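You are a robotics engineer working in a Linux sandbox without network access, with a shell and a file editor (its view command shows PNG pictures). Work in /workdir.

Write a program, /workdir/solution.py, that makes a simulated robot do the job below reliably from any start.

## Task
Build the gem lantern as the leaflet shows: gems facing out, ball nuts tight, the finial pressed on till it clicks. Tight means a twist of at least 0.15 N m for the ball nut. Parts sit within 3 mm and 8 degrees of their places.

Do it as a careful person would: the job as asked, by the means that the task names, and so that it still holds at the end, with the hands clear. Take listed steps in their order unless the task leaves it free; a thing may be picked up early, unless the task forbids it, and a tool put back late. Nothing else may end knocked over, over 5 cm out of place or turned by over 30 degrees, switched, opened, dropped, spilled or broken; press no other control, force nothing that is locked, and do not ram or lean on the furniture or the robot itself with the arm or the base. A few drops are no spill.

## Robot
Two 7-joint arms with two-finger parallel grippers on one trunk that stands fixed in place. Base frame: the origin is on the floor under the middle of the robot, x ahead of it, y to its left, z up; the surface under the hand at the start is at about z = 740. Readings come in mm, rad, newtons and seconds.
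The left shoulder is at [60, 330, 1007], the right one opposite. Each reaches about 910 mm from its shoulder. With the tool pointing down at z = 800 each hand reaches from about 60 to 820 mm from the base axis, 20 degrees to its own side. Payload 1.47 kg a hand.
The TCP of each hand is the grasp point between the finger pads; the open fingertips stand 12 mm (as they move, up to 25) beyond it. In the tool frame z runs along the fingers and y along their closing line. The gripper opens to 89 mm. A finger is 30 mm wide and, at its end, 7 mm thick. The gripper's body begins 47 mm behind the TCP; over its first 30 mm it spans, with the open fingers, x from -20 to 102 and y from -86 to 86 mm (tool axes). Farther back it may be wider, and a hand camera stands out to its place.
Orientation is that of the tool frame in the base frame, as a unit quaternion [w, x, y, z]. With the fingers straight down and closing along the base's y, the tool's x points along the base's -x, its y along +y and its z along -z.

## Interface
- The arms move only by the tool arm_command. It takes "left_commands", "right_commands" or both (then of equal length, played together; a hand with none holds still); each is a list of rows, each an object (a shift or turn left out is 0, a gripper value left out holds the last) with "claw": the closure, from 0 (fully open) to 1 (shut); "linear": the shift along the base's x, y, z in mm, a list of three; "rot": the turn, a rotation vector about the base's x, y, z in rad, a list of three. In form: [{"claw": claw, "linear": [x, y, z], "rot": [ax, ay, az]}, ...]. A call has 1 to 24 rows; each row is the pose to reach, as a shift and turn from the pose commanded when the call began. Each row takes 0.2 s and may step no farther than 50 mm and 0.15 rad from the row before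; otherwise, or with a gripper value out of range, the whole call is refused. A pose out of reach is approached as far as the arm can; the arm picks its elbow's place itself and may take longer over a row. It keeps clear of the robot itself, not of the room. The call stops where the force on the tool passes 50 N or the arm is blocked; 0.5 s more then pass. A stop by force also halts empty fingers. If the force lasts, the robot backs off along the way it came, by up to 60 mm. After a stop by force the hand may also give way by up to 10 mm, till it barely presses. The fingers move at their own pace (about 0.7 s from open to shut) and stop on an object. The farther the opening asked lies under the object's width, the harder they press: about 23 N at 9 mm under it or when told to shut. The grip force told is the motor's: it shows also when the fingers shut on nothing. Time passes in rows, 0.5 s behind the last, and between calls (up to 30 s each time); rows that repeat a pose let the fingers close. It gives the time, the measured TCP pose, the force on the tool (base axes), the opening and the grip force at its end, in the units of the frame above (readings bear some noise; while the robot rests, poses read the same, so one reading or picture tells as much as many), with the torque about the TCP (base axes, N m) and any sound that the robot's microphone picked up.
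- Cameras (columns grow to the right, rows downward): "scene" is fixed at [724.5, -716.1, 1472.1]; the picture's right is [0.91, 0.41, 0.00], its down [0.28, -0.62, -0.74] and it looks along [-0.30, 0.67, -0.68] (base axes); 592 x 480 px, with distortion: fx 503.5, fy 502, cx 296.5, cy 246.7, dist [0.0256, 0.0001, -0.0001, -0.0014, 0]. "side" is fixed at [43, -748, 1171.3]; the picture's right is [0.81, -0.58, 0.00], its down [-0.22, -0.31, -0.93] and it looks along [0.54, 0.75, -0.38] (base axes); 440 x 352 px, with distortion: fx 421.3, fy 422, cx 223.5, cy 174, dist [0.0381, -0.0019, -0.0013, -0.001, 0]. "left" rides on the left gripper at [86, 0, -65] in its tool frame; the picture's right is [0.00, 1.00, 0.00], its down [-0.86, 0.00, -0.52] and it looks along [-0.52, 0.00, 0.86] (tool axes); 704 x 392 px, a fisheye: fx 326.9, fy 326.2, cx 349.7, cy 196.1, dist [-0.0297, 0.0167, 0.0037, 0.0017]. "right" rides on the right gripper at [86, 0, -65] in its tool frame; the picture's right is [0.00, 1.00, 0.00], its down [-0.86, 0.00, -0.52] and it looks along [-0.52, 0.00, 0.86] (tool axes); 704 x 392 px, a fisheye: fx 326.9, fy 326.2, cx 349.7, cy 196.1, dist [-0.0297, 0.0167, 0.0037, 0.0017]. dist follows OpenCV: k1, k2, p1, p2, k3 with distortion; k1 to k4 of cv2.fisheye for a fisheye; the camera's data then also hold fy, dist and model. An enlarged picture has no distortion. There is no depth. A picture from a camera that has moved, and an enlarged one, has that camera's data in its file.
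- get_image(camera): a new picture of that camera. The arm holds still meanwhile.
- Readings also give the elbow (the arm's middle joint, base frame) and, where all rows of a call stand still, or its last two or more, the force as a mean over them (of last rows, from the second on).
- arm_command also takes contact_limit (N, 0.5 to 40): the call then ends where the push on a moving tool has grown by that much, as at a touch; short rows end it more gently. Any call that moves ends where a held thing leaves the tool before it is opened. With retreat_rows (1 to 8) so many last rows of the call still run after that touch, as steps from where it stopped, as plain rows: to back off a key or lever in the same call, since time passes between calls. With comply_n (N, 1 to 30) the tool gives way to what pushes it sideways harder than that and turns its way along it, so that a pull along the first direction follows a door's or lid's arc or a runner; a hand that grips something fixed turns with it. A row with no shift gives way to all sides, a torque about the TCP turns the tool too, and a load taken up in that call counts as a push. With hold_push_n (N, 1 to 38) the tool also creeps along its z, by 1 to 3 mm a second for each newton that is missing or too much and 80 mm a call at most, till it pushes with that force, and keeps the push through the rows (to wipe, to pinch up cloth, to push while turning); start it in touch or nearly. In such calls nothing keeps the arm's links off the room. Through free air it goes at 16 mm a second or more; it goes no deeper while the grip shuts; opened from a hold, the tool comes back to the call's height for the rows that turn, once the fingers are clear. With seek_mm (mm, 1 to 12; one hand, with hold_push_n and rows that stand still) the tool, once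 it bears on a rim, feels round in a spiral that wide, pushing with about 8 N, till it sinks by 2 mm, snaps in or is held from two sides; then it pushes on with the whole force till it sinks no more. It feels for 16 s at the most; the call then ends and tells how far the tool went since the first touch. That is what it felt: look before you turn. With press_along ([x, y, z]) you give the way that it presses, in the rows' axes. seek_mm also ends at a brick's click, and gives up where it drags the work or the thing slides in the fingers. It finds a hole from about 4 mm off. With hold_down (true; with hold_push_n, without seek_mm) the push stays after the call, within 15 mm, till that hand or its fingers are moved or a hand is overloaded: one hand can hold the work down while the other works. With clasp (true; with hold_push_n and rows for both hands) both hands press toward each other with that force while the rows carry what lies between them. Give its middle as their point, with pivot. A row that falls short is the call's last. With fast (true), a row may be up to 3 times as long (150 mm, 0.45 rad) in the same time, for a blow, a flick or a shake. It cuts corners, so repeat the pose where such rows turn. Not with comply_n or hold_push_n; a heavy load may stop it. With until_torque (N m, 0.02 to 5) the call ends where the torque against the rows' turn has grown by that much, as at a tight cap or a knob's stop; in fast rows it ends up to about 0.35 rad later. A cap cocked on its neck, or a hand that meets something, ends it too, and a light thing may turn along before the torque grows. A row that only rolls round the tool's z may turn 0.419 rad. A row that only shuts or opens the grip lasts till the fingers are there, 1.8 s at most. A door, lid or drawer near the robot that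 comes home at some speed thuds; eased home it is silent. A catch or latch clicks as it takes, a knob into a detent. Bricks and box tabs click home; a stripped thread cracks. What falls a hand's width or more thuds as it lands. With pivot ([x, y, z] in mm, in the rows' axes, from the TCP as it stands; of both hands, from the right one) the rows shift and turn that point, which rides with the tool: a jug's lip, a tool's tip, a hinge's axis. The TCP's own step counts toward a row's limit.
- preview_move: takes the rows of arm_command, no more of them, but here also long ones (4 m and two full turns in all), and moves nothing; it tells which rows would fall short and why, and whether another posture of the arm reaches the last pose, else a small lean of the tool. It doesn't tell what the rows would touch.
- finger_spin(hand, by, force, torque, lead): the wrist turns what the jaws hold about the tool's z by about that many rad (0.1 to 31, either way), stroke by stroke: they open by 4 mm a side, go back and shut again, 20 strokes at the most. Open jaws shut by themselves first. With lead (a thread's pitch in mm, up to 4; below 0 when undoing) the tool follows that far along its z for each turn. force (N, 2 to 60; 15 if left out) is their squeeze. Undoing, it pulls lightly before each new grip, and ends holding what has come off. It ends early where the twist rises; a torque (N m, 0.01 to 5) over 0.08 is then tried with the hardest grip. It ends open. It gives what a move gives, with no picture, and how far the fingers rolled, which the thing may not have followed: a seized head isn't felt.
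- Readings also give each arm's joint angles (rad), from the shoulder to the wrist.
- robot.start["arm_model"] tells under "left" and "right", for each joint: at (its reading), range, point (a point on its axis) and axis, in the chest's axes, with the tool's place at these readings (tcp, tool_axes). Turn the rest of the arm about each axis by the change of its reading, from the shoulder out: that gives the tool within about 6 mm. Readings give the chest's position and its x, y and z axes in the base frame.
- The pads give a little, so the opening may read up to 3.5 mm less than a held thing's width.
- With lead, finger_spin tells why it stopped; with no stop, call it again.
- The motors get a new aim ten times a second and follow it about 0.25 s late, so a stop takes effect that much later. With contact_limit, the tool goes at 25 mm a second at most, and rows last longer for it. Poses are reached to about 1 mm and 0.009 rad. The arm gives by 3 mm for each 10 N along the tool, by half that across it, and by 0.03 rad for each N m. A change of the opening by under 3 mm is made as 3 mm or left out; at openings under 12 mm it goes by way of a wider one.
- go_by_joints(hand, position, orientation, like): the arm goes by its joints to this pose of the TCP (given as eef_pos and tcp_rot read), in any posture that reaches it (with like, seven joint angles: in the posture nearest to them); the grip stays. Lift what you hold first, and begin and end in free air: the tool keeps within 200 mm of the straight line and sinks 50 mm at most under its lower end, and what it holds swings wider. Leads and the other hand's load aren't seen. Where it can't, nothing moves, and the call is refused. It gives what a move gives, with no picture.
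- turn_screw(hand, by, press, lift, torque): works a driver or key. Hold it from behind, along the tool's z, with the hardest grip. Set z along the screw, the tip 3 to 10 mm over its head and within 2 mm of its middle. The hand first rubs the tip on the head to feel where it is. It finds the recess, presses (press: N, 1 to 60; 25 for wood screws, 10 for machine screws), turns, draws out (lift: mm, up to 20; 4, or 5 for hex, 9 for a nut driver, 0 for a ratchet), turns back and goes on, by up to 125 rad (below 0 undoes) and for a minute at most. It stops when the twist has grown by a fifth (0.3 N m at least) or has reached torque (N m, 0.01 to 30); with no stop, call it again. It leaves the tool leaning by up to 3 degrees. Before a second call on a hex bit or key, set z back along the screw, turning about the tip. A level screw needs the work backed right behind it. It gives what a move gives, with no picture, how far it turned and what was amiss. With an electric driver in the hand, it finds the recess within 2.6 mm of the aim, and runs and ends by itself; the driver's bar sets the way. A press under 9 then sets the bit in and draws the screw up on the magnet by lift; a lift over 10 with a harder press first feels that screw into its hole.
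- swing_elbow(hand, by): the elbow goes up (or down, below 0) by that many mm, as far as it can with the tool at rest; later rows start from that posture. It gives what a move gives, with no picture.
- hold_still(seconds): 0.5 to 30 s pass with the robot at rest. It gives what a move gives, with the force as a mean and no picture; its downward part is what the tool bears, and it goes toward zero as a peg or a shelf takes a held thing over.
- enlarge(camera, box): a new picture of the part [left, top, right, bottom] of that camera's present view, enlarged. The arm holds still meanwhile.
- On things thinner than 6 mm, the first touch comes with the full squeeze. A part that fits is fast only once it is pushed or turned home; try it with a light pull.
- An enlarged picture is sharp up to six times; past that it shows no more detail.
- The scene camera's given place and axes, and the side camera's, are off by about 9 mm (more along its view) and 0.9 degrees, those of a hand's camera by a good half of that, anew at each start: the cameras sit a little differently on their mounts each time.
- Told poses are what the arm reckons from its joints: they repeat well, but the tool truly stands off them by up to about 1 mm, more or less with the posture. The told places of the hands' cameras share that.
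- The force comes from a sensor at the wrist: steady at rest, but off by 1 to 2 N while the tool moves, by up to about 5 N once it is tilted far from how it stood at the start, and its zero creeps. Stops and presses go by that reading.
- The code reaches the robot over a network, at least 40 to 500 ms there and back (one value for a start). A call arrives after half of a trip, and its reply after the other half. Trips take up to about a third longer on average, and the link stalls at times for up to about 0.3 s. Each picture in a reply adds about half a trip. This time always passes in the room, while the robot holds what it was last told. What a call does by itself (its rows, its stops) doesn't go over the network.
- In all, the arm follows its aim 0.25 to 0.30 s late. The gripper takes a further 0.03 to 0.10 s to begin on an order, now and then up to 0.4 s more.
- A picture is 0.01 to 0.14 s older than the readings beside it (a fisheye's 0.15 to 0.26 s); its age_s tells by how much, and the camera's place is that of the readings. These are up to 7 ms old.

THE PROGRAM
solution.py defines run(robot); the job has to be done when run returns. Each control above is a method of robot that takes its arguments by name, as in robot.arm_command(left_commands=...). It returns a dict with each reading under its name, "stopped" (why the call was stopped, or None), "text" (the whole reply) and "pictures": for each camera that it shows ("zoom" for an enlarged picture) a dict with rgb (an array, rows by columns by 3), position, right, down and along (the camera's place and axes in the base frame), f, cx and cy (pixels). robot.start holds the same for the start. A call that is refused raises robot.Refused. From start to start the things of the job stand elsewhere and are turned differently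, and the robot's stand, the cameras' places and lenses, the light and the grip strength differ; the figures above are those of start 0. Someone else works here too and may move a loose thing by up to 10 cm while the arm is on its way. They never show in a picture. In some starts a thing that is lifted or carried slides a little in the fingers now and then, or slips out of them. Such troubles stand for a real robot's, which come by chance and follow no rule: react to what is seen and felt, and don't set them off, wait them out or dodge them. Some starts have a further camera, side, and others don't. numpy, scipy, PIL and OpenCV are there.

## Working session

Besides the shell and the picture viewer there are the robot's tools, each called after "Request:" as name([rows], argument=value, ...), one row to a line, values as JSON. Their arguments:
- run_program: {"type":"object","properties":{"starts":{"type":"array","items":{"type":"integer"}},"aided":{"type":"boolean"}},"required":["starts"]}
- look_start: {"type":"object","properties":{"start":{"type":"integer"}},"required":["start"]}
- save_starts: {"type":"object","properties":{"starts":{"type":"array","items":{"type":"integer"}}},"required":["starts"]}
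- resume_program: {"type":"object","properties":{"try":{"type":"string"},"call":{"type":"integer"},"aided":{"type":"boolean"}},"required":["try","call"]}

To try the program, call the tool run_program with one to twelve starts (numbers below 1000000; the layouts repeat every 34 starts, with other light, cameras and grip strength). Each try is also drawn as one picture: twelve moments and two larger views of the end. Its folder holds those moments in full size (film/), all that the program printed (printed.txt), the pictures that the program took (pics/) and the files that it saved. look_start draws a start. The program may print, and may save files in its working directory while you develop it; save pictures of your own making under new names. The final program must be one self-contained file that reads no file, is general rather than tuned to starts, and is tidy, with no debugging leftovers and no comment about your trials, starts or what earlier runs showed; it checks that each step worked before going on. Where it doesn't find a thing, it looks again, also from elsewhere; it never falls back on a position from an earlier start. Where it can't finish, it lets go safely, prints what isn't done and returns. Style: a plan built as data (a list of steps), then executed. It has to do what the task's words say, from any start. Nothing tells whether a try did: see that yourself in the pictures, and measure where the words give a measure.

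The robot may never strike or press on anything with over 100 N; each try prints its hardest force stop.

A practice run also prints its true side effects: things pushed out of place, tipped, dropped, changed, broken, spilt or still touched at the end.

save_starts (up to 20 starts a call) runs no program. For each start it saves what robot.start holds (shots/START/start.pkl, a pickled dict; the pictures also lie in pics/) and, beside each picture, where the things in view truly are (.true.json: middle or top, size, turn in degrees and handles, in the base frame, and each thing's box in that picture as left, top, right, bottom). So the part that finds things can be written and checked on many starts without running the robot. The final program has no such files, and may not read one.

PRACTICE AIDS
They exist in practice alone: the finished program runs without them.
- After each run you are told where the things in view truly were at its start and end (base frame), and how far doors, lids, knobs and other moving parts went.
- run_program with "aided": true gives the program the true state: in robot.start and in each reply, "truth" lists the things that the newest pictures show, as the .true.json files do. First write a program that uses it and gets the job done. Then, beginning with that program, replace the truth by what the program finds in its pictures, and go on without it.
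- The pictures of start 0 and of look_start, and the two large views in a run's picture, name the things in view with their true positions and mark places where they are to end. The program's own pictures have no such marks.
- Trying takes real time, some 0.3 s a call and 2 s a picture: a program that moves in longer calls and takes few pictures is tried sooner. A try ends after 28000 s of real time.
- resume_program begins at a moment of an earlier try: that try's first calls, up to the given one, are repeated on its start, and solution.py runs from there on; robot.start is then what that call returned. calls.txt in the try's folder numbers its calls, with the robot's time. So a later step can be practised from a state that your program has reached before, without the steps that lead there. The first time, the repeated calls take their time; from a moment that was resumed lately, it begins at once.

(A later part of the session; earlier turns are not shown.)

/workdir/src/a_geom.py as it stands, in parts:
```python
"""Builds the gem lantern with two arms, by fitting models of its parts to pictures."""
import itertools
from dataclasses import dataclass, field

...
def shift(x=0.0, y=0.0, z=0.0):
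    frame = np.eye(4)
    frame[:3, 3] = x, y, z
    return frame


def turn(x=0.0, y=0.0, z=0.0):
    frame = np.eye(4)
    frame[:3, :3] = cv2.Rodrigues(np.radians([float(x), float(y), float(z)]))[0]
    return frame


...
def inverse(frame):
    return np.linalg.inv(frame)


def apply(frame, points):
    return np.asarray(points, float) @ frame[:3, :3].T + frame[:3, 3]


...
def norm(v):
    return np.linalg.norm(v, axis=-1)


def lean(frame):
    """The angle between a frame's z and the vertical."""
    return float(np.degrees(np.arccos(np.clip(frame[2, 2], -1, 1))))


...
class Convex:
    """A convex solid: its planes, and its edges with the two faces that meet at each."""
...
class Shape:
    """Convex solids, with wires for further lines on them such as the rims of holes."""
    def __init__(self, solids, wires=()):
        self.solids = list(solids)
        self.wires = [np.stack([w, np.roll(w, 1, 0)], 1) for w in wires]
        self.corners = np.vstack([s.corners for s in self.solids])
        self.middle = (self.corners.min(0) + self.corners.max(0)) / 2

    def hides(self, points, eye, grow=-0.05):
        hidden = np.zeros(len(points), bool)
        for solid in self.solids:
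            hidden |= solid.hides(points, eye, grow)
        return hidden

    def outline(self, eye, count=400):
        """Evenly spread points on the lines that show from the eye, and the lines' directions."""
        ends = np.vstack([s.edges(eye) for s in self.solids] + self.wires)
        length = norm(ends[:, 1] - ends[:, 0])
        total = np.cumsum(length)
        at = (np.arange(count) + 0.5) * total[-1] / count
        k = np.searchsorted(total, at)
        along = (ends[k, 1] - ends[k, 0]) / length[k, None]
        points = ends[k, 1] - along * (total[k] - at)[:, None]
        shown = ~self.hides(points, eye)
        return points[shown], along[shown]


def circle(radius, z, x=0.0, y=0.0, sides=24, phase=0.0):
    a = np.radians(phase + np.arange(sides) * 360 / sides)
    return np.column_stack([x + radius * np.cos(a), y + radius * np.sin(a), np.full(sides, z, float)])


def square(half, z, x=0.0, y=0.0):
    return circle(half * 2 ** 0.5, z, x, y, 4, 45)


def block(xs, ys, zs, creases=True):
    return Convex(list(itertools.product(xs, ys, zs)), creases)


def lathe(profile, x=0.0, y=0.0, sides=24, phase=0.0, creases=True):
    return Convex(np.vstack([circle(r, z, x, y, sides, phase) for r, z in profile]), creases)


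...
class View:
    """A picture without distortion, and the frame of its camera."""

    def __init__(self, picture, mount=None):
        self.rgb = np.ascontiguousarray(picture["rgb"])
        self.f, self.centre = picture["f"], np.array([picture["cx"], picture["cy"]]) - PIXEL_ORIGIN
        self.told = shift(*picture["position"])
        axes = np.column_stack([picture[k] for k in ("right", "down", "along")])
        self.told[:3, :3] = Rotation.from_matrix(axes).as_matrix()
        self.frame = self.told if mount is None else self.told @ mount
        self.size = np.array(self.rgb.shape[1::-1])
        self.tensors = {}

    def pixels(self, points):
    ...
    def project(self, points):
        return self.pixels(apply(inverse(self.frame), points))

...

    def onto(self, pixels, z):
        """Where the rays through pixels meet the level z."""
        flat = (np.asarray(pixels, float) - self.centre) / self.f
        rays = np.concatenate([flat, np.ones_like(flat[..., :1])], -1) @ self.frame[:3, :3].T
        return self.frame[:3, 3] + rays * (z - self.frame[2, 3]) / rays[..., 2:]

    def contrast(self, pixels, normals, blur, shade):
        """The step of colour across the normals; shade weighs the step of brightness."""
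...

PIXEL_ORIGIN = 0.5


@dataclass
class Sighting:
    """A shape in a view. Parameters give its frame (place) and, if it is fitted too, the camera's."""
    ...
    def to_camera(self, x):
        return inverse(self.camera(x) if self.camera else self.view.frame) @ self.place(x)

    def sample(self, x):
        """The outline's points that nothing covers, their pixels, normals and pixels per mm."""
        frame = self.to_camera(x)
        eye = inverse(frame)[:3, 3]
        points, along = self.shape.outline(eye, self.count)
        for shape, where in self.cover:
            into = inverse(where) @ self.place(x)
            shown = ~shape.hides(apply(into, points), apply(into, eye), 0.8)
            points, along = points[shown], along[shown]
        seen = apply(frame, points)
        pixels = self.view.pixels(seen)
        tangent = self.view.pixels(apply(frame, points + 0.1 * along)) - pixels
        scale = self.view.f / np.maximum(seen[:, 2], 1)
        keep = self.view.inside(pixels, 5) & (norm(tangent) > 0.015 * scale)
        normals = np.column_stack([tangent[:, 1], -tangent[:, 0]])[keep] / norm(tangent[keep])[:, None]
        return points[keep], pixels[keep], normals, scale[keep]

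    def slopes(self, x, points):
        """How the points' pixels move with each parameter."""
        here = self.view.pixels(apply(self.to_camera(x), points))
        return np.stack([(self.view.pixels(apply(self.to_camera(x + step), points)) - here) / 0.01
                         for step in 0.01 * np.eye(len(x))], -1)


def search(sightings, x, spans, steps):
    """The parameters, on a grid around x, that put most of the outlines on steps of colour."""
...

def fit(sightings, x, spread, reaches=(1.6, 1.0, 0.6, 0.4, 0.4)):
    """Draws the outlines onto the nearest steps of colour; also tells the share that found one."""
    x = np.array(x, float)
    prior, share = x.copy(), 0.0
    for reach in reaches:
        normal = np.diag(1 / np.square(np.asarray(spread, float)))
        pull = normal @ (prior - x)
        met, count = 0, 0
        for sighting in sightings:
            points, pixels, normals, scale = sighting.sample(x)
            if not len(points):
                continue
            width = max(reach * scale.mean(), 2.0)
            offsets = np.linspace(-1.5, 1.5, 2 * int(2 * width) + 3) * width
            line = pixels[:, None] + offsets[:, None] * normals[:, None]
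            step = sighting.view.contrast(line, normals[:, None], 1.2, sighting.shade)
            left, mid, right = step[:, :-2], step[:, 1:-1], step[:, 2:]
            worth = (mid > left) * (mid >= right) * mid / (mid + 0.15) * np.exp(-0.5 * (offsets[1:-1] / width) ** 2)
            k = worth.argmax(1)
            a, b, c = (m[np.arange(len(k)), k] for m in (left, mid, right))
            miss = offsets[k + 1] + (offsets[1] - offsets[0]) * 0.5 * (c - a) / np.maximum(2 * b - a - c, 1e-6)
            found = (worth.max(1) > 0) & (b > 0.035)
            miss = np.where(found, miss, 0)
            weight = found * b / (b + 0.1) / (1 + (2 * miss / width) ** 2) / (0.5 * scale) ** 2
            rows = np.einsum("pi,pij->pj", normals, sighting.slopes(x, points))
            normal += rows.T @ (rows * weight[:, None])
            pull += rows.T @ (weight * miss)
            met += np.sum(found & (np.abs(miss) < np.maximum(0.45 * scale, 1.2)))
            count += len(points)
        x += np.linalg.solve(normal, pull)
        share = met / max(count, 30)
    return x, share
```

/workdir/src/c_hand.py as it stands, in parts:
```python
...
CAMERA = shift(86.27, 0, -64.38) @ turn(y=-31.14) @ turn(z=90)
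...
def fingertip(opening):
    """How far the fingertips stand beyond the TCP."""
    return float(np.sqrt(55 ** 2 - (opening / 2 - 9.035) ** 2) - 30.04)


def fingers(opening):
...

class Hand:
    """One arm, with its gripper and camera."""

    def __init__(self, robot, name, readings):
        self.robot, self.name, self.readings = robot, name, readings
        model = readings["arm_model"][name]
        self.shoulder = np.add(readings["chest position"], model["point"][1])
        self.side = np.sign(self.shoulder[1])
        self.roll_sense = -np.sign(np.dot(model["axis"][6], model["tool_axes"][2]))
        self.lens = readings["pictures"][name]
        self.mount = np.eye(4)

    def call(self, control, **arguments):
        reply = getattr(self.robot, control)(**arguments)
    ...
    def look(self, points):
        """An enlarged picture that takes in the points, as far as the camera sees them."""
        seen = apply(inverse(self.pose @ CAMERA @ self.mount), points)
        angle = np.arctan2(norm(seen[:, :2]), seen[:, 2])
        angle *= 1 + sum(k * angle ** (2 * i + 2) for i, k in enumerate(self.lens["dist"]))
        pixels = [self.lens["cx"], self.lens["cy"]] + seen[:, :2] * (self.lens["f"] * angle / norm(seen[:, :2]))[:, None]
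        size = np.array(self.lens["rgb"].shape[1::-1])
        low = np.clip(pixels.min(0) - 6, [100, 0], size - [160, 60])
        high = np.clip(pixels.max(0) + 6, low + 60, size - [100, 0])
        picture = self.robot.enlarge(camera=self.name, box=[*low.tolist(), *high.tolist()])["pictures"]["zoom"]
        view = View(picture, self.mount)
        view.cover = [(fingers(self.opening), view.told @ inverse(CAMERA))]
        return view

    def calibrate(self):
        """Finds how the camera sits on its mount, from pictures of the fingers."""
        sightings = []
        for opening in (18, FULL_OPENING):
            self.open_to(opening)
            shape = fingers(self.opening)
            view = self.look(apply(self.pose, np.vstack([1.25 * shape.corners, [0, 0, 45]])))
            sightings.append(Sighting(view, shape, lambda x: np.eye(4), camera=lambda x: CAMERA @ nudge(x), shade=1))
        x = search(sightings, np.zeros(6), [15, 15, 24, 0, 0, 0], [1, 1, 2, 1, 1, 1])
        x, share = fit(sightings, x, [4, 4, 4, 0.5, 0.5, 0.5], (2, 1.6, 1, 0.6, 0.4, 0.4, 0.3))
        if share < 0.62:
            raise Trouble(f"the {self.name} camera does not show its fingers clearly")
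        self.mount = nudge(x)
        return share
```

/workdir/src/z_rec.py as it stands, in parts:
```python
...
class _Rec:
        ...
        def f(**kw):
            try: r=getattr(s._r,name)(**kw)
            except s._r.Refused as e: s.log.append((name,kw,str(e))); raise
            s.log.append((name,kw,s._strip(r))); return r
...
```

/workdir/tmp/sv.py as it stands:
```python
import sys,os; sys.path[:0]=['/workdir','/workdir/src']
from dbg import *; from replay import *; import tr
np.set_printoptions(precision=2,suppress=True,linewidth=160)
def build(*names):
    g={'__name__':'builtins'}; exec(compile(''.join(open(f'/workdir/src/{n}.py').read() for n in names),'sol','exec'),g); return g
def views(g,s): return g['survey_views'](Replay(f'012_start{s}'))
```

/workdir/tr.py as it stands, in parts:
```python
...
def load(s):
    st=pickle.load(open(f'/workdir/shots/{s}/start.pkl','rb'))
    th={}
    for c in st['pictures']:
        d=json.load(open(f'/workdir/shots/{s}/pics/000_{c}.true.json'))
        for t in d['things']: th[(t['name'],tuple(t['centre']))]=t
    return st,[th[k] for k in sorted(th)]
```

View /workdir/tmp/a.png

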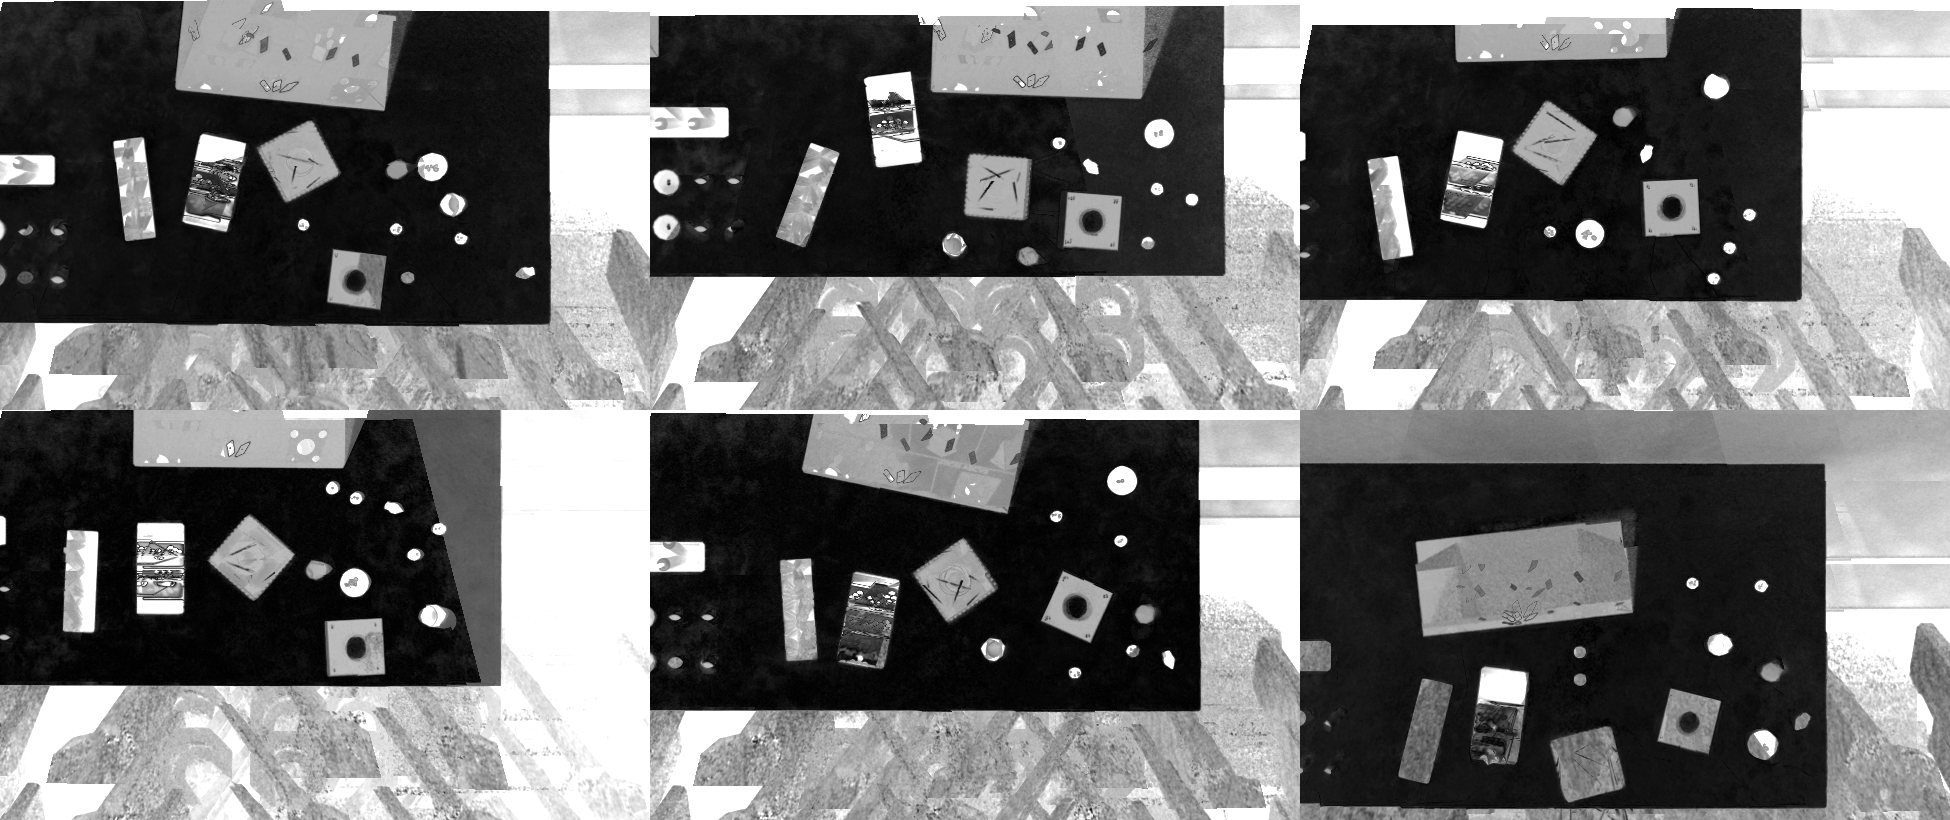

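```bash
cd /workdir && cat > src/b_parts.py <<'E'


# ---------------------------------------------------------------- parts

TABLE = 740.0
RODS = [(44, 44), (-44, 44), (-44, -44), (44, -44)]
HUES = {"table": (0, 0), "white": (0.2, 0.1), "gold": (0.38, -0.75), "wood": (0.38, -0.25),
        "pink": (0.95, 0.6), "teal": (-0.45, 0.15)}


@dataclass(eq=False)
class Kind:
    """A sort of part. Its frame stands at the middle of its foot."""
    name: str
    shape: Shape
    hues: tuple
    period: float = 0.0             # the turn about its z that makes it look the same; 0 if round
    rests: tuple = (np.eye(4),)     # how it may stand or lie on the table
    shade: float = 0.25


@dataclass(eq=False)
class Thing:
    kind: Kind
    frame: np.ndarray
    hue: str = None
    built: bool = False

    @property
    def middle(self):
        return apply(self.frame, self.kind.shape.middle)

    @property
    def corners(self):
        return apply(self.frame, self.kind.shape.corners)


def lying(height, middle):
    return shift(z=height) @ turn(y=90) @ shift(z=-middle)


def post_shape():
    levels = ((0, 2, 9), (98.1, 2, 9), (100, 3.2, 8.2))
    bars = [Convex([(a * u, b * v, z) for z, *sides in levels for u in sides for v in sides])
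            for a in (-1, 1) for b in (-1, 1)]
    return Shape([*bars, lathe([(5, 0), (5, 100)], sides=12)], [circle(3.2, 100, sides=12)])


BASE = Kind("base", Shape(
    [block([-58.5, 58.5], [-58.5, 58.5], [0, 18])]
    + [lathe([(2.3, 18), (2.3, 127.4), (1.5, 128.3)], x, y, 12, creases=False) for x, y in RODS],
    [square(9.5, 18, x, y) for x, y in RODS] + [circle(23.4, 23), circle(25.7, 23)]), ("white",), 90, shade=0.5)
TOP = Kind("top", Shape(
    [block([-57, 57], [-57, 57], [0, 5]), lathe([(28.1, 5), (28.1, 19)])],
    [circle(3.3, 5, x, y, 12) for x, y in RODS] + [circle(23.9, 19)]), ("white",), 90, shade=0.5)
HOLDER = Kind("holder", Shape([lathe([(22, 0), (22, 32)])], [circle(19.3, 32)]), ("gold",))
CANDLE = Kind("candle", Shape(
    [lathe([(18, 0), (18, 56), (16, 58)]), lathe([(2, 58), (4.5, 65), (0.7, 77)], sides=12)]), ("white",), shade=0.5)
POST = Kind("post", post_shape(), ("white",), 90, shade=0.8)
PANE = Kind("pane", Shape([block([-38.3, 38.3], [-1.5, 1.5], [0, 95])]), ("pink", "teal"), 180)
NUT = Kind("nut", Shape(
    [lathe([(7.3, 0), (7.3, 4)], sides=12),
     lathe([(7.3, 4), (11.5, 7.5), (11.5, 18), (8.3, 22.5), (3, 25)], sides=12)]), ("gold",), 30)
DOME = Kind("dome", Shape(
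    [lathe([(23.3, 0), (23.3, 6)]), lathe([(27, 6), (28, 14.5), (26, 22.5), (20, 29), (11, 33.5), (3, 35)]),
     lathe([(3, 35), (3, 43), (2, 44)], sides=12)]), ("gold",))
FINIAL = Kind("finial", Shape(
    [lathe([(7.3, 0), (7.3, 9)], sides=8, phase=22.5),
     lathe([(7.3, 9), (10.3, 13), (10.3, 22), (0.7, 37)], sides=8, phase=22.5)]), ("pink",), 45, (lying(9.5, 17),))
POST_RACK = Kind("post rack", Shape([block([-30, 30], [-100, 100], [0, 12])]), ("wood",), 180)
PANE_RACK = Kind("pane rack", Shape([block([-45.5, 45.5], [-91.2, 91.2], [0, 18])]), ("wood", "pink", "teal"), 180)
LEAFLET = Kind("leaflet", Shape([Convex([(x + 0.577 * z, y, z + 5.6) for x in (0, 2) for y in (-210, 210)
                                         for z in (0, 264)])]), ("white",), 360, shade=0.5)
RACKED = {POST_RACK: (POST, [shift(0, y, 12) for y in (-78, -26, 26, 78)]),
          PANE_RACK: (PANE, [shift(0, y, 6) for y in (-72, -24, 24, 72)])}
STOCK = [LEAFLET, POST_RACK, PANE_RACK, BASE, TOP, DOME, HOLDER, CANDLE, FINIAL, NUT, NUT, NUT, NUT]
E
python3 - <<'E'
import re
p='/workdir/src/a_geom.py'; s=open(p).read()
s=s.replace('''        self.frame = self.told if mount is None else self.told @ mount
        self.size = np.array(self.rgb.shape[1::-1])
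        self.tensors = {}
''','''        self.frame = self.told @ mount
        self.size = np.array(self.rgb.shape[1::-1])
        logs = np.log(cv2.GaussianBlur(self.rgb.astype(np.float32), (0, 0), 1) + 6)
        self.chroma = logs[..., [0, 2]] - logs[..., [1]]
        self.table = table
        self.cover = []
        self.tensors = {}
''').replace("def __init__(self, picture, mount=None):","def __init__(self, picture, mount, table):")
s=s.replace("- PIXEL_ORIGIN","- 0.5").replace("PIXEL_ORIGIN = 0.5\n\n\n","")
s=s.replace('''    def onto(self, pixels, z):
        """Where the rays through pixels meet the level z."""
        flat = (np.asarray(pixels, float) - self.centre) / self.f
        rays = np.concatenate([flat, np.ones_like(flat[..., :1])], -1) @ self.frame[:3, :3].T
        return self.frame[:3, 3] + rays * (z - self.frame[2, 3]) / rays[..., 2:]
''','''    def hues(self, points):
        """The colours at a grid of points, against the table's; not a number outside the picture."""
        at = self.project(points).astype(np.float32)
        return cv2.remap(self.chroma, at[..., 0], at[..., 1], cv2.INTER_LINEAR, borderValue=[np.nan] * 2) - self.table

    def shows(self, points, cover=()):
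        shown = self.inside(self.project(points), 5)
        for shape, frame in [*self.cover, *cover]:
            shown &= ~shape.hides(apply(inverse(frame), points), apply(inverse(frame), self.frame[:3, 3]))
        return shown
''')
s=s.replace('''        self.middle = (self.corners.min(0) + self.corners.max(0)) / 2

    def hides(self, points, eye, grow=-0.05):
        hidden = np.zeros(len(points), bool)
        for solid in self.solids:
            hidden |= solid.hides(points, eye, grow)
        return hidden
''','''        self.middle = (self.corners.min(0) + self.corners.max(0)) / 2
        self.radius = norm(self.corners - self.middle).max()

    def hides(self, points, eye, grow=-0.05):
        hidden = np.zeros(len(points), bool)
        rays = points - eye
        near = norm(np.cross(rays, self.middle - eye)) < (self.radius + 1) * norm(rays)
        if near.any():
            hidden[near] = np.any([solid.hides(points[near], eye, grow) for solid in self.solids], 0)
        return hidden
''')
s=s.replace("for shape, where in self.cover:","for shape, where in self.view.cover + self.cover:")
open(p,'w').write(s)
p='/workdir/src/c_hand.py'; s=open(p).read()
s=s.replace("        self.mount = np.eye(4)\n","        self.mount = np.eye(4)\n        self.table = np.zeros(2, np.float32)\n").replace("View(picture, self.mount)","View(picture, self.mount, self.table)")
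s=s.replace("            sightings.append(Sighting(view, shape, lambda x: np.eye(4)","            view.cover = []\n            sightings.append(Sighting(view, shape, lambda x: np.eye(4)")
s=s.replace("        return share\n",'''
    def learn_table(self, views):
        """Takes the commonest green in these pictures as the table's colour in this camera."""
        green = np.vstack([view.chroma[::6, ::6].reshape(-1, 2) for view in views])
        green = green[(green[:, 0] < -0.07) & (green.sum(1) < -0.18)]
        for _ in range(3):
            green = green[norm(green - np.median(green, 0)) < 0.1]
        self.table[:] = np.median(green, 0)
''')
open(p,'w').write(s)
E
cat > src/d_scene.py <<'E'


# ---------------------------------------------------------------- the table and what is on it

CELL = 2.0
GRID = np.stack(np.meshgrid(np.arange(-100, 1200, CELL), np.arange(-800, 800, CELL), indexing="ij"), -1)


def cells(points):
    at = np.round((points[..., :2] - GRID[0, 0]) / CELL).astype(int)
    return np.clip(at[..., 0], 0, GRID.shape[0] - 1), np.clip(at[..., 1], 0, GRID.shape[1] - 1)


def footprint(shape, frame, origin, size):
    mask = np.zeros(size, np.uint8)
    for solid in shape.solids:
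        at = (apply(frame, solid.corners)[:, 1::-1] - origin[::-1]) * 16 / CELL
        cv2.fillConvexPoly(mask, cv2.convexHull(at.astype(np.int32)), 1, shift=4)
    return mask


def grown(image, by):
    size = 2 * int(round(by / CELL)) + 1
    return cv2.dilate(image, cv2.getStructuringElement(cv2.MORPH_ELLIPSE, (size, size)))


def clutter(views):
    """A plan of the table: 0 where some picture sees it bare, 1 where none does."""
    points = np.dstack([GRID, np.full(GRID.shape[:2], TABLE + 8)])
    least = np.ones(GRID.shape[:2], np.float32)
    for view in views:
        least = np.fmin(least, norm(view.hues(points)))
    return np.clip((least - 0.05) / 0.07, 0, 1)


def hue_shares(views, points, cover):
    """For each hue, the share of the points that show it."""
    hues = np.vstack([view.hues(points[None])[0][view.shows(points, cover)] for view in views])
    nearest = norm(hues[:, None] - np.array(list(HUES.values()))).argmin(1)
    return {hue: np.sum(nearest == k) / max(len(nearest), 1) for k, hue in enumerate(HUES)}


def core(shape):
    """Points spread through a shape's largest solid."""
    corners = max((solid.corners for solid in shape.solids), key=lambda c: np.ptp(c, axis=0).prod())
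    return np.vstack([corners.mean(0) + k * (corners - corners.mean(0)) for k in (0.3, 0.5, 0.7)])


def moved(thing):
    """A thing's frame by parameters: shift x and y, turn about z, shift z, tilt x and y, roll."""
    pivot = shift(*thing.middle)
    local = inverse(pivot) @ thing.frame
    return lambda x: shift(x[0], x[1], x[3]) @ pivot @ turn(x[4], x[5], x[2]) @ local @ turn(z=x[6])


class Scene:
    """Where the things are."""

    def __init__(self):
        self.things = []
        self.bare = np.zeros(GRID.shape[:2], bool)

    def all(self, kind, built=False):
        return [thing for thing in self.things if thing.kind is kind and thing.built == built]

    def cover(self, *but):
        return [(thing.kind.shape, thing.frame) for thing in self.things if thing not in but]

    def measure(self, thing, views, span=5.0):
        """Fits a thing to the views. Gives its frame, and the share of its outline that was found."""
        kind, upright = thing.kind, lean(thing.frame) < 20
        sightings = [Sighting(view, kind.shape, moved(thing), self.cover(thing), shade=kind.shade) for view in views]
        step = max(1.0, span / 6)
        swing = np.degrees(step / max(norm(thing.corners[:, :2] - thing.middle[:2]).max(), 15)) * 1.5
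        turns = 0 if upright and kind.period < 90 else 3
        x = search(sightings, np.zeros(7), [span, span, turns * swing, 0, 0, 0, 0], [step, step, swing, 1, 1, 1, 1])
        tilt = 2.0 if kind in (PANE, POST) else 0.01
        spread = [5, 5, 10 if kind.period or not upright else 0.01, 0.3, tilt, tilt, 0.01]
        x, share = fit(sightings, x, spread, (1.5 * step, 1.2, 0.8, 0.5, 0.4))
        return moved(thing)(x), share

    def proposals(self, kind, plan):
        """The frames at which the kind's footprint stands out most in the plan."""
        found = []
        for rest in kind.rests:
            period = 360 if lean(rest) > 20 else kind.period if kind.period >= 90 else 1
            yaws = np.arange(-45, 46, 3) if kind is LEAFLET else np.arange(0, period, min(15, 360 / kind.shape.radius))
            size = 2 * int((norm(apply(rest, kind.shape.corners)[:, :2]).max() + 12) / CELL) + 1
            best, best_yaw = np.full(plan.shape, -1.0), np.zeros(plan.shape)
            for yaw in yaws:
                inside = footprint(kind.shape, turn(z=yaw) @ rest, np.full(2, -CELL * (size // 2)), (size, size))
                rim = grown(inside, 8) - grown(inside, 2)
                response = cv2.filter2D(plan, -1, (inside / inside.sum() - rim / rim.sum()).astype(np.float32))
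                best_yaw[response > best] = yaw
                best = np.maximum(best, response)
            peaks = np.nonzero((best == ndimage.maximum_filter(best, 15)) & (best > 0.3))
            found += [(best[at], shift(*GRID[at], TABLE) @ turn(z=best_yaw[at]) @ rest) for at in zip(*peaks)]
        return sorted(found, key=lambda entry: -entry[0])

    def judge(self, kind, frame, views):
        """How well a thing of this kind at this frame agrees with the views, and its better frame."""
        thing, points, cover = Thing(kind, frame), apply(frame, core(kind.shape)), self.cover()
        clear = [(view.shows(points, cover).mean(), view) for view in views]
        clear.sort(key=lambda entry: norm(entry[1].frame[:3, 3] - thing.middle) / (entry[0] + 0.01) ** 2)
        views = [view for part, view in clear[:3] if part > 0.3]
        if not views:
            return 0.0, frame
        shares = hue_shares(views, points, cover)
        colour = sum(shares[hue] for hue in kind.hues)
        if colour < 0.3:
            return 0.0, frame
        fits = [self.measure(thing, [view]) for view in views]
        share = np.mean([share for _, share in fits])
        return share * min(1.0, colour + 0.3), max(fits, key=lambda entry: entry[1])[0]

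    def find(self, kind, views, plan):
        """Looks for one more thing of this kind where no known thing stands."""
        plan = plan.copy()
        for shape, frame in self.cover():
            plan[grown(footprint(shape, frame, GRID[0, 0], plan.shape), 2) > 0] = 0
        judged = [(*self.judge(kind, frame, views), response) for response, frame in self.proposals(kind, plan)[:8]]
        note(kind.name, [(round(s, 2), round(r, 2), f[:2, 3].round().tolist()) for s, f, r in judged if s > 0])
        score, frame, response = max(judged, key=lambda entry: entry[0] * entry[2], default=(0, None, 0))
        return Thing(kind, frame) if score * response > 0.2 else None
E
cat > src/y_note.py <<'E'


NOTE = []
def note(*a):
    np.set_printoptions(precision=2, suppress=True, linewidth=200)
    NOTE.append(' '.join(str(round(float(v),2)) if isinstance(v,(float,np.floating)) else str(v) for v in a).replace('np.float64','').replace('np.float32',''))
E
cat > tmp/d9.py <<'E'
from sv import *
import time
g=build('a_geom','b_parts','c_hand','d_scene','e8','y_note'); globals().update(g)
for s in map(int,sys.argv[1:]):
    V=views(g,s)
    for k in(0,6):
        h=Hand.__new__(Hand); h.table=V[k].table; h.learn_table(V[k:k+6]); print(h.table,end='')
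    t=time.time(); plan=clutter(V); sc=Scene(); NOTE.clear()
    for kind in STOCK:
        th=sc.find(kind,V,plan)
        if th:
            sc.things.append(th); P=apply(th.frame,core(kind.shape))
            NOTE[-1]+=' hue %s'%np.median(np.vstack([v.hues(P[None])[0][v.shows(P,sc.cover(th))] for v in V]),0)
    print(s,time.time()-t); print('\n'.join(NOTE))
E
python3 tmp/d9.py 36 41
```

```text
[-0.18 -0.17][-0.15 -0.19]36 23.76835298538208
leaflet [((1.0), (0.61), [801.0, 91.0]), ((0.32), (0.37), [203.0, 496.0]), ((0.44), (0.37), [204.0, 308.0]), ((0.47), (0.36), [205.0, 93.0]), ((0.49), (0.36), [205.0, 75.0]), ((0.42), (0.36), [204.0, 345.0]), ((0.24), (0.36), [202.0, -154.0]), ((0.31), (0.36), [207.0, -193.0])] hue [0.2  0.08]
post rack [((0.86), (0.99), [622.0, 382.0]), ((0.64), (0.78), [663.0, 649.0]), ((0.32), (0.45), [629.0, 242.0])] hue [ 0.33 -0.16]
pane rack [((0.82), (0.74), [635.0, 221.0]), ((0.61), (0.53), [657.0, 219.0]), ((0.27), (0.52), [646.0, 638.0]), ((0.39), (0.39), [580.0, 235.0]), ((0.33), (0.37), [715.0, 206.0])] hue [ 0.34 -0.17]
base [((0.56), (0.8), [679.0, 55.0]), ((0.25), (0.76), [443.0, -61.0])] hue [0.18 0.12]
top [((0.92), (0.8), [440.0, -60.0]), ((0.16), (0.33), [497.0, 669.0])] hue [0.18 0.12]
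dome [((0.96), (0.97), [668.0, -213.0]), ((0.36), (0.67), [591.0, -257.0]), ((0.35), (0.67), [591.0, -257.0]), ((0.35), (0.67), [591.0, -257.0]), ((0.35), (0.67), [591.0, -257.0]), ((0.35), (0.67), [591.0, -257.0])] hue [ 0.37 -0.64]
holder [((0.87), (0.96), [592.0, -254.0])] hue [ 0.41 -0.73]
candle [((0.93), (0.93), [662.0, -141.0]), ((0.43), (0.48), [454.0, 745.0]), ((0.14), (0.48), [544.0, 673.0]), ((0.21), (0.46), [955.0, -116.0])] hue [ 0.21 -0.01]
finial [((0.72), (0.97), [459.0, -416.0])] hue [0.9  0.53]
nut [((0.94), (0.95), [447.0, -164.0]), ((0.92), (0.94), [524.0, -270.0]), ((0.71), (0.93), [552.0, 43.0]), ((0.94), (0.92), [543.0, -142.0])] hue [ 0.32 -0.52]
nut [((0.92), (0.94), [524.0, -270.0]), ((0.71), (0.93), [552.0, 43.0]), ((0.94), (0.92), [543.0, -142.0])] hue [ 0.31 -0.52]
nut [((0.92), (0.94), [524.0, -270.0]), ((0.71), (0.93), [552.0, 43.0])] hue [ 0.34 -0.58]
nut [((0.71), (0.93), [552.0, 43.0])] hue [ 0.29 -0.47]
[-0.18 -0.16][-0.15 -0.2 ]41 17.501272201538086
leaflet [((0.85), (0.61), [569.0, 195.0]), ((0.34), (0.6), [610.0, 192.0])] hue [0.2  0.08]
post rack [((0.88), (0.96), [359.0, 400.0]), ((0.62), (0.84), [511.0, 689.0]), ((0.49), (0.72), [510.0, 744.0]), ((0.46), (0.72), [510.0, 794.0])] hue [ 0.32 -0.15]
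pane rack [((0.32), (0.55), [494.0, 686.0]), ((0.78), (0.53), [391.0, 251.0]), ((0.39), (0.47), [442.0, 244.0]), ((0.5), (0.47), [429.0, 246.0])] hue [ 0.34 -0.11]
base [((0.34), (0.76), [378.0, -129.0]), ((0.62), (0.67), [294.0, 75.0]), ((0.35), (0.51), [698.0, 785.0])] hue [0.19 0.12]
top [((0.87), (0.79), [376.0, -126.0]), ((0.51), (0.51), [697.0, 794.0])] hue [0.19 0.12]
dome [((0.92), (0.98), [332.0, -273.0]), ((0.35), (0.67), [532.0, -192.0]), ((0.35), (0.67), [532.0, -192.0]), ((0.35), (0.67), [532.0, -192.0]), ((0.35), (0.67), [532.0, -192.0]), ((0.33), (0.67), [532.0, -192.0])] hue [ 0.36 -0.61]
holder [((0.69), (0.96), [530.0, -186.0])] hue [ 0.44 -0.77]
candle [((0.86), (0.91), [476.0, -290.0]), ((0.13), (0.77), [389.0, 794.0]), ((0.18), (0.76), [383.0, 650.0]), ((0.19), (0.76), [384.0, 665.0]), ((0.31), (0.7), [304.0, 796.0]), ((0.17), (0.65), [723.0, 399.0]), ((0.17), (0.59), [763.0, 29.0])] hue [ 0.22 -0.02]
finial [((0.64), (0.94), [391.0, -363.0])] hue [0.91 0.53]
nut [((0.79), (0.96), [649.0, -271.0]), ((0.8), (0.96), [654.0, -134.0]), ((0.92), (0.96), [462.0, 91.0]), ((0.69), (0.94), [516.0, 91.0])] hue [ 0.3  -0.47]
nut [((0.79), (0.96), [649.0, -271.0]), ((0.8), (0.96), [654.0, -134.0]), ((0.69), (0.94), [516.0, 91.0])] hue [ 0.32 -0.53]
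nut [((0.79), (0.96), [649.0, -271.0]), ((0.69), (0.94), [516.0, 91.0])] hue [ 0.34 -0.57]
nut [((0.69), (0.94), [516.0, 91.0])] hue [ 0.3  -0.45]
```

```bash
cd /workdir && python3 - <<'E'
p='/workdir/src/a_geom.py'; s=open(p).read()
a=s.index("    def slopes(self, x, points):"); b=s.index("def fit(sightings")
s=s[:a]+'''    def slopes(self, x, points, which):
        """How the points' pixels move with some of the parameters."""
        here = self.view.pixels(apply(self.to_camera(x), points))
        return np.stack([(self.view.pixels(apply(self.to_camera(x + step), points)) - here) / 0.01
                         for step in 0.01 * np.eye(len(x))[which]], -1)


def search(sightings, x, *ranges):
    """The parameters that put most of the outlines on steps of colour, on a grid around x.

    Each range is (parameter, span, step); the first two have to be shifts.
    """
    which = [k for k, _, _ in ranges]
    axes = [np.arange(-round(span / step), round(span / step) + 1) * step for _, span, step in ranges]
    near, units = np.array(list(itertools.product(*axes[:2]))), np.eye(len(x))[which]
    best = (-1.0, x)
    for rest in itertools.product(*axes[2:]):
        centre = x + np.array(rest) @ units[2:]
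        score, count = np.zeros(len(near)), 1
        for sighting in sightings:
            points, pixels, normals, scale = (a[::2] for a in sighting.sample(centre))
            if len(points):
                shifted = pixels + np.einsum("pij,hj->hpi", sighting.slopes(centre, points, which[:2]), near)
                blur = float(np.clip(round(0.5 * ranges[0][2] * scale.mean()), 1, 6))
                step = sighting.view.contrast(shifted, normals, blur, sighting.shade)
                score += (step / (step + 0.12)).sum(1)
                count += len(points)
        if score.max() / count > best[0]:
            best = (score.max() / count, centre + near[score.argmax()] @ units[:2])
    return best[1]


'''+s[b:]
s=s.replace('''    """Draws the outlines onto the nearest steps of colour; also tells the share that found one."""
    x = np.array(x, float)
    prior, share = x.copy(), 0.0
    for reach in reaches:
        normal = np.diag(1 / np.square(np.asarray(spread, float)))
        pull = normal @ (prior - x)
''','''    """Draws the outlines onto the nearest steps of colour; also tells the share that found one.

    spread tells how far each parameter may be off; 0 holds it fixed.
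    """
    x, spread = np.array(x, float), np.array(spread, float)
    prior, share, free = x.copy(), 0.0, np.nonzero(spread)[0]
    for reach in reaches:
        normal = np.diag(spread[free] ** -2)
        pull = normal @ (prior - x)[free]
''').replace("sighting.slopes(x, points))","sighting.slopes(x, points, free))").replace("        x += np.linalg.solve(normal, pull)","        x[free] += np.linalg.solve(normal, pull)")
s=s.replace('''        return points[shown], along[shown]


def circle''','''        return points[shown], along[shown]

    @functools.cached_property
    def skin(self):
        """Points all over the solids' surfaces."""
        points = []
        for solid in self.solids:
            axes = [np.linspace(a, b, int((b - a) / 6) + 2) for a, b in zip(solid.corners.min(0), solid.corners.max(0))]
            grid = np.stack(np.meshgrid(*axes), -1).reshape(-1, 3)
            depth = (grid @ solid.planes[:, :3].T + solid.planes[:, 3]).max(1)
            points += [grid[(depth > -5) & (depth < 0.01)], solid.corners]
            points += [np.linspace(a, b, int(norm(b - a) / 5) + 2) for a, b in solid.ends if norm(b - a) > 8]
        return np.vstack(points)


def circle''').replace("import itertools\n","import functools\nimport itertools\n")
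open(p,'w').write(s)

p='/workdir/src/c_hand.py'; s=open(p).read()
s=s.replace("search(sightings, np.zeros(6), [15, 15, 24, 0, 0, 0], [1, 1, 2, 1, 1, 1])","search(sightings, np.zeros(6), (0, 15, 1), (1, 15, 1), (2, 24, 2))")
s=s.replace('''class Hand:
''','''@functools.cache
def gripper(opening):
    """The whole hand: fingers, knuckles, housing, wrist and camera."""
    tip, half = fingertip(opening), opening / 2
    knuckle = ((half + 2, -36), (half + 16, -40), (half + 53, -64), (half + 50, -85), (half / 2, -75))
    return Shape([
        *fingers(opening).solids,
        *(Convex([(x, side * y, tip + z) for x in (-14, 14) for y, z in knuckle]) for side in (-1, 1)),
        Convex([(way * x, y, z) for way in (-1, 1) for y in (-52, 52) for x, z in ((26, -46), (38, -150))]),
        lathe([(42, -150), (50, -280)], sides=12),
        Convex([(x, y, z) for y in (-13, 13) for x, z in ((35, -126), (35, -112), (75, -77), (97, -64), (110, -84))]),
        block([-57, -33], [-16, 16], [-118, -80])])


class Hand:
''')
s=s.replace("        self.mount = np.eye(4)\n","        self.mount = np.eye(4)\n        self.load, self.in_hand = None, None\n",1)
s=s.replace("view.cover = [(fingers(self.opening), view.told @ inverse(CAMERA))]","view.cover = [(fingers(self.opening), self.pose)]")
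s=s.replace('''        view = View(picture, self.mount, self.table)
''','''        view = View(picture, self.pose @ CAMERA @ self.mount, self.table)
''')
open(p,'w').write(s)
p='/workdir/src/a_geom.py'; s=open(p).read()
s=s.replace('''    def __init__(self, picture, mount, table):''','''    def __init__(self, picture, frame, table):''').replace('''        self.told = shift(*picture["position"])
        axes = np.column_stack([picture[k] for k in ("right", "down", "along")])
        self.told[:3, :3] = Rotation.from_matrix(axes).as_matrix()
        self.frame = self.told @ mount
''','''        self.frame = frame
''')
open(p,'w').write(s)
E
python3 - <<'E'
import pickle,numpy as np
L=pickle.load(open('/workdir/runs/012_start36/rec.pkl','rb'))
print(L[5][2].keys() if L[5][0]=='enlarge' else '', [ (n,list(r.keys())) for n,k,r in L if n=='enlarge'][0])
print([r['left_tcp_rot'] for n,k,r in L if n=='hold_still'][:3],[r['left_eef_pos'] for n,k,r in L if n=='hold_still'][:3])
print([r['pictures']['zoom'] for n,k,r in L if n=='enlarge'][2])
E
```

```text
 ('enlarge', ['stopped', 'text', '2.72 times; it has an f, cx and cy of its own', 'pictures'])
[[-0.001, 0.992, 0.0, 0.13], [0.001, 0.992, 0.0, 0.13], [0.0, 0.991, 0.0, 0.131]] [[379.5, 399.9, 1045.5], [540.4, 419.7, 1045.8], [700.1, 380.2, 1045.6]]
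{'position': array([ 446.1,  400.2, 1129.7]), 'right': array([-4.0e-04, -1.0e+00,  2.2e-03]), 'down': array([-0.9608,  0.001 ,  0.2774]), 'along': array([-0.2774, -0.0019, -0.9608]), 'f': 383.1, 'cx': 334.0, 'cy': 417.5, 'age_s': 0.177, 'rgb': (704, 704, 3)}
```

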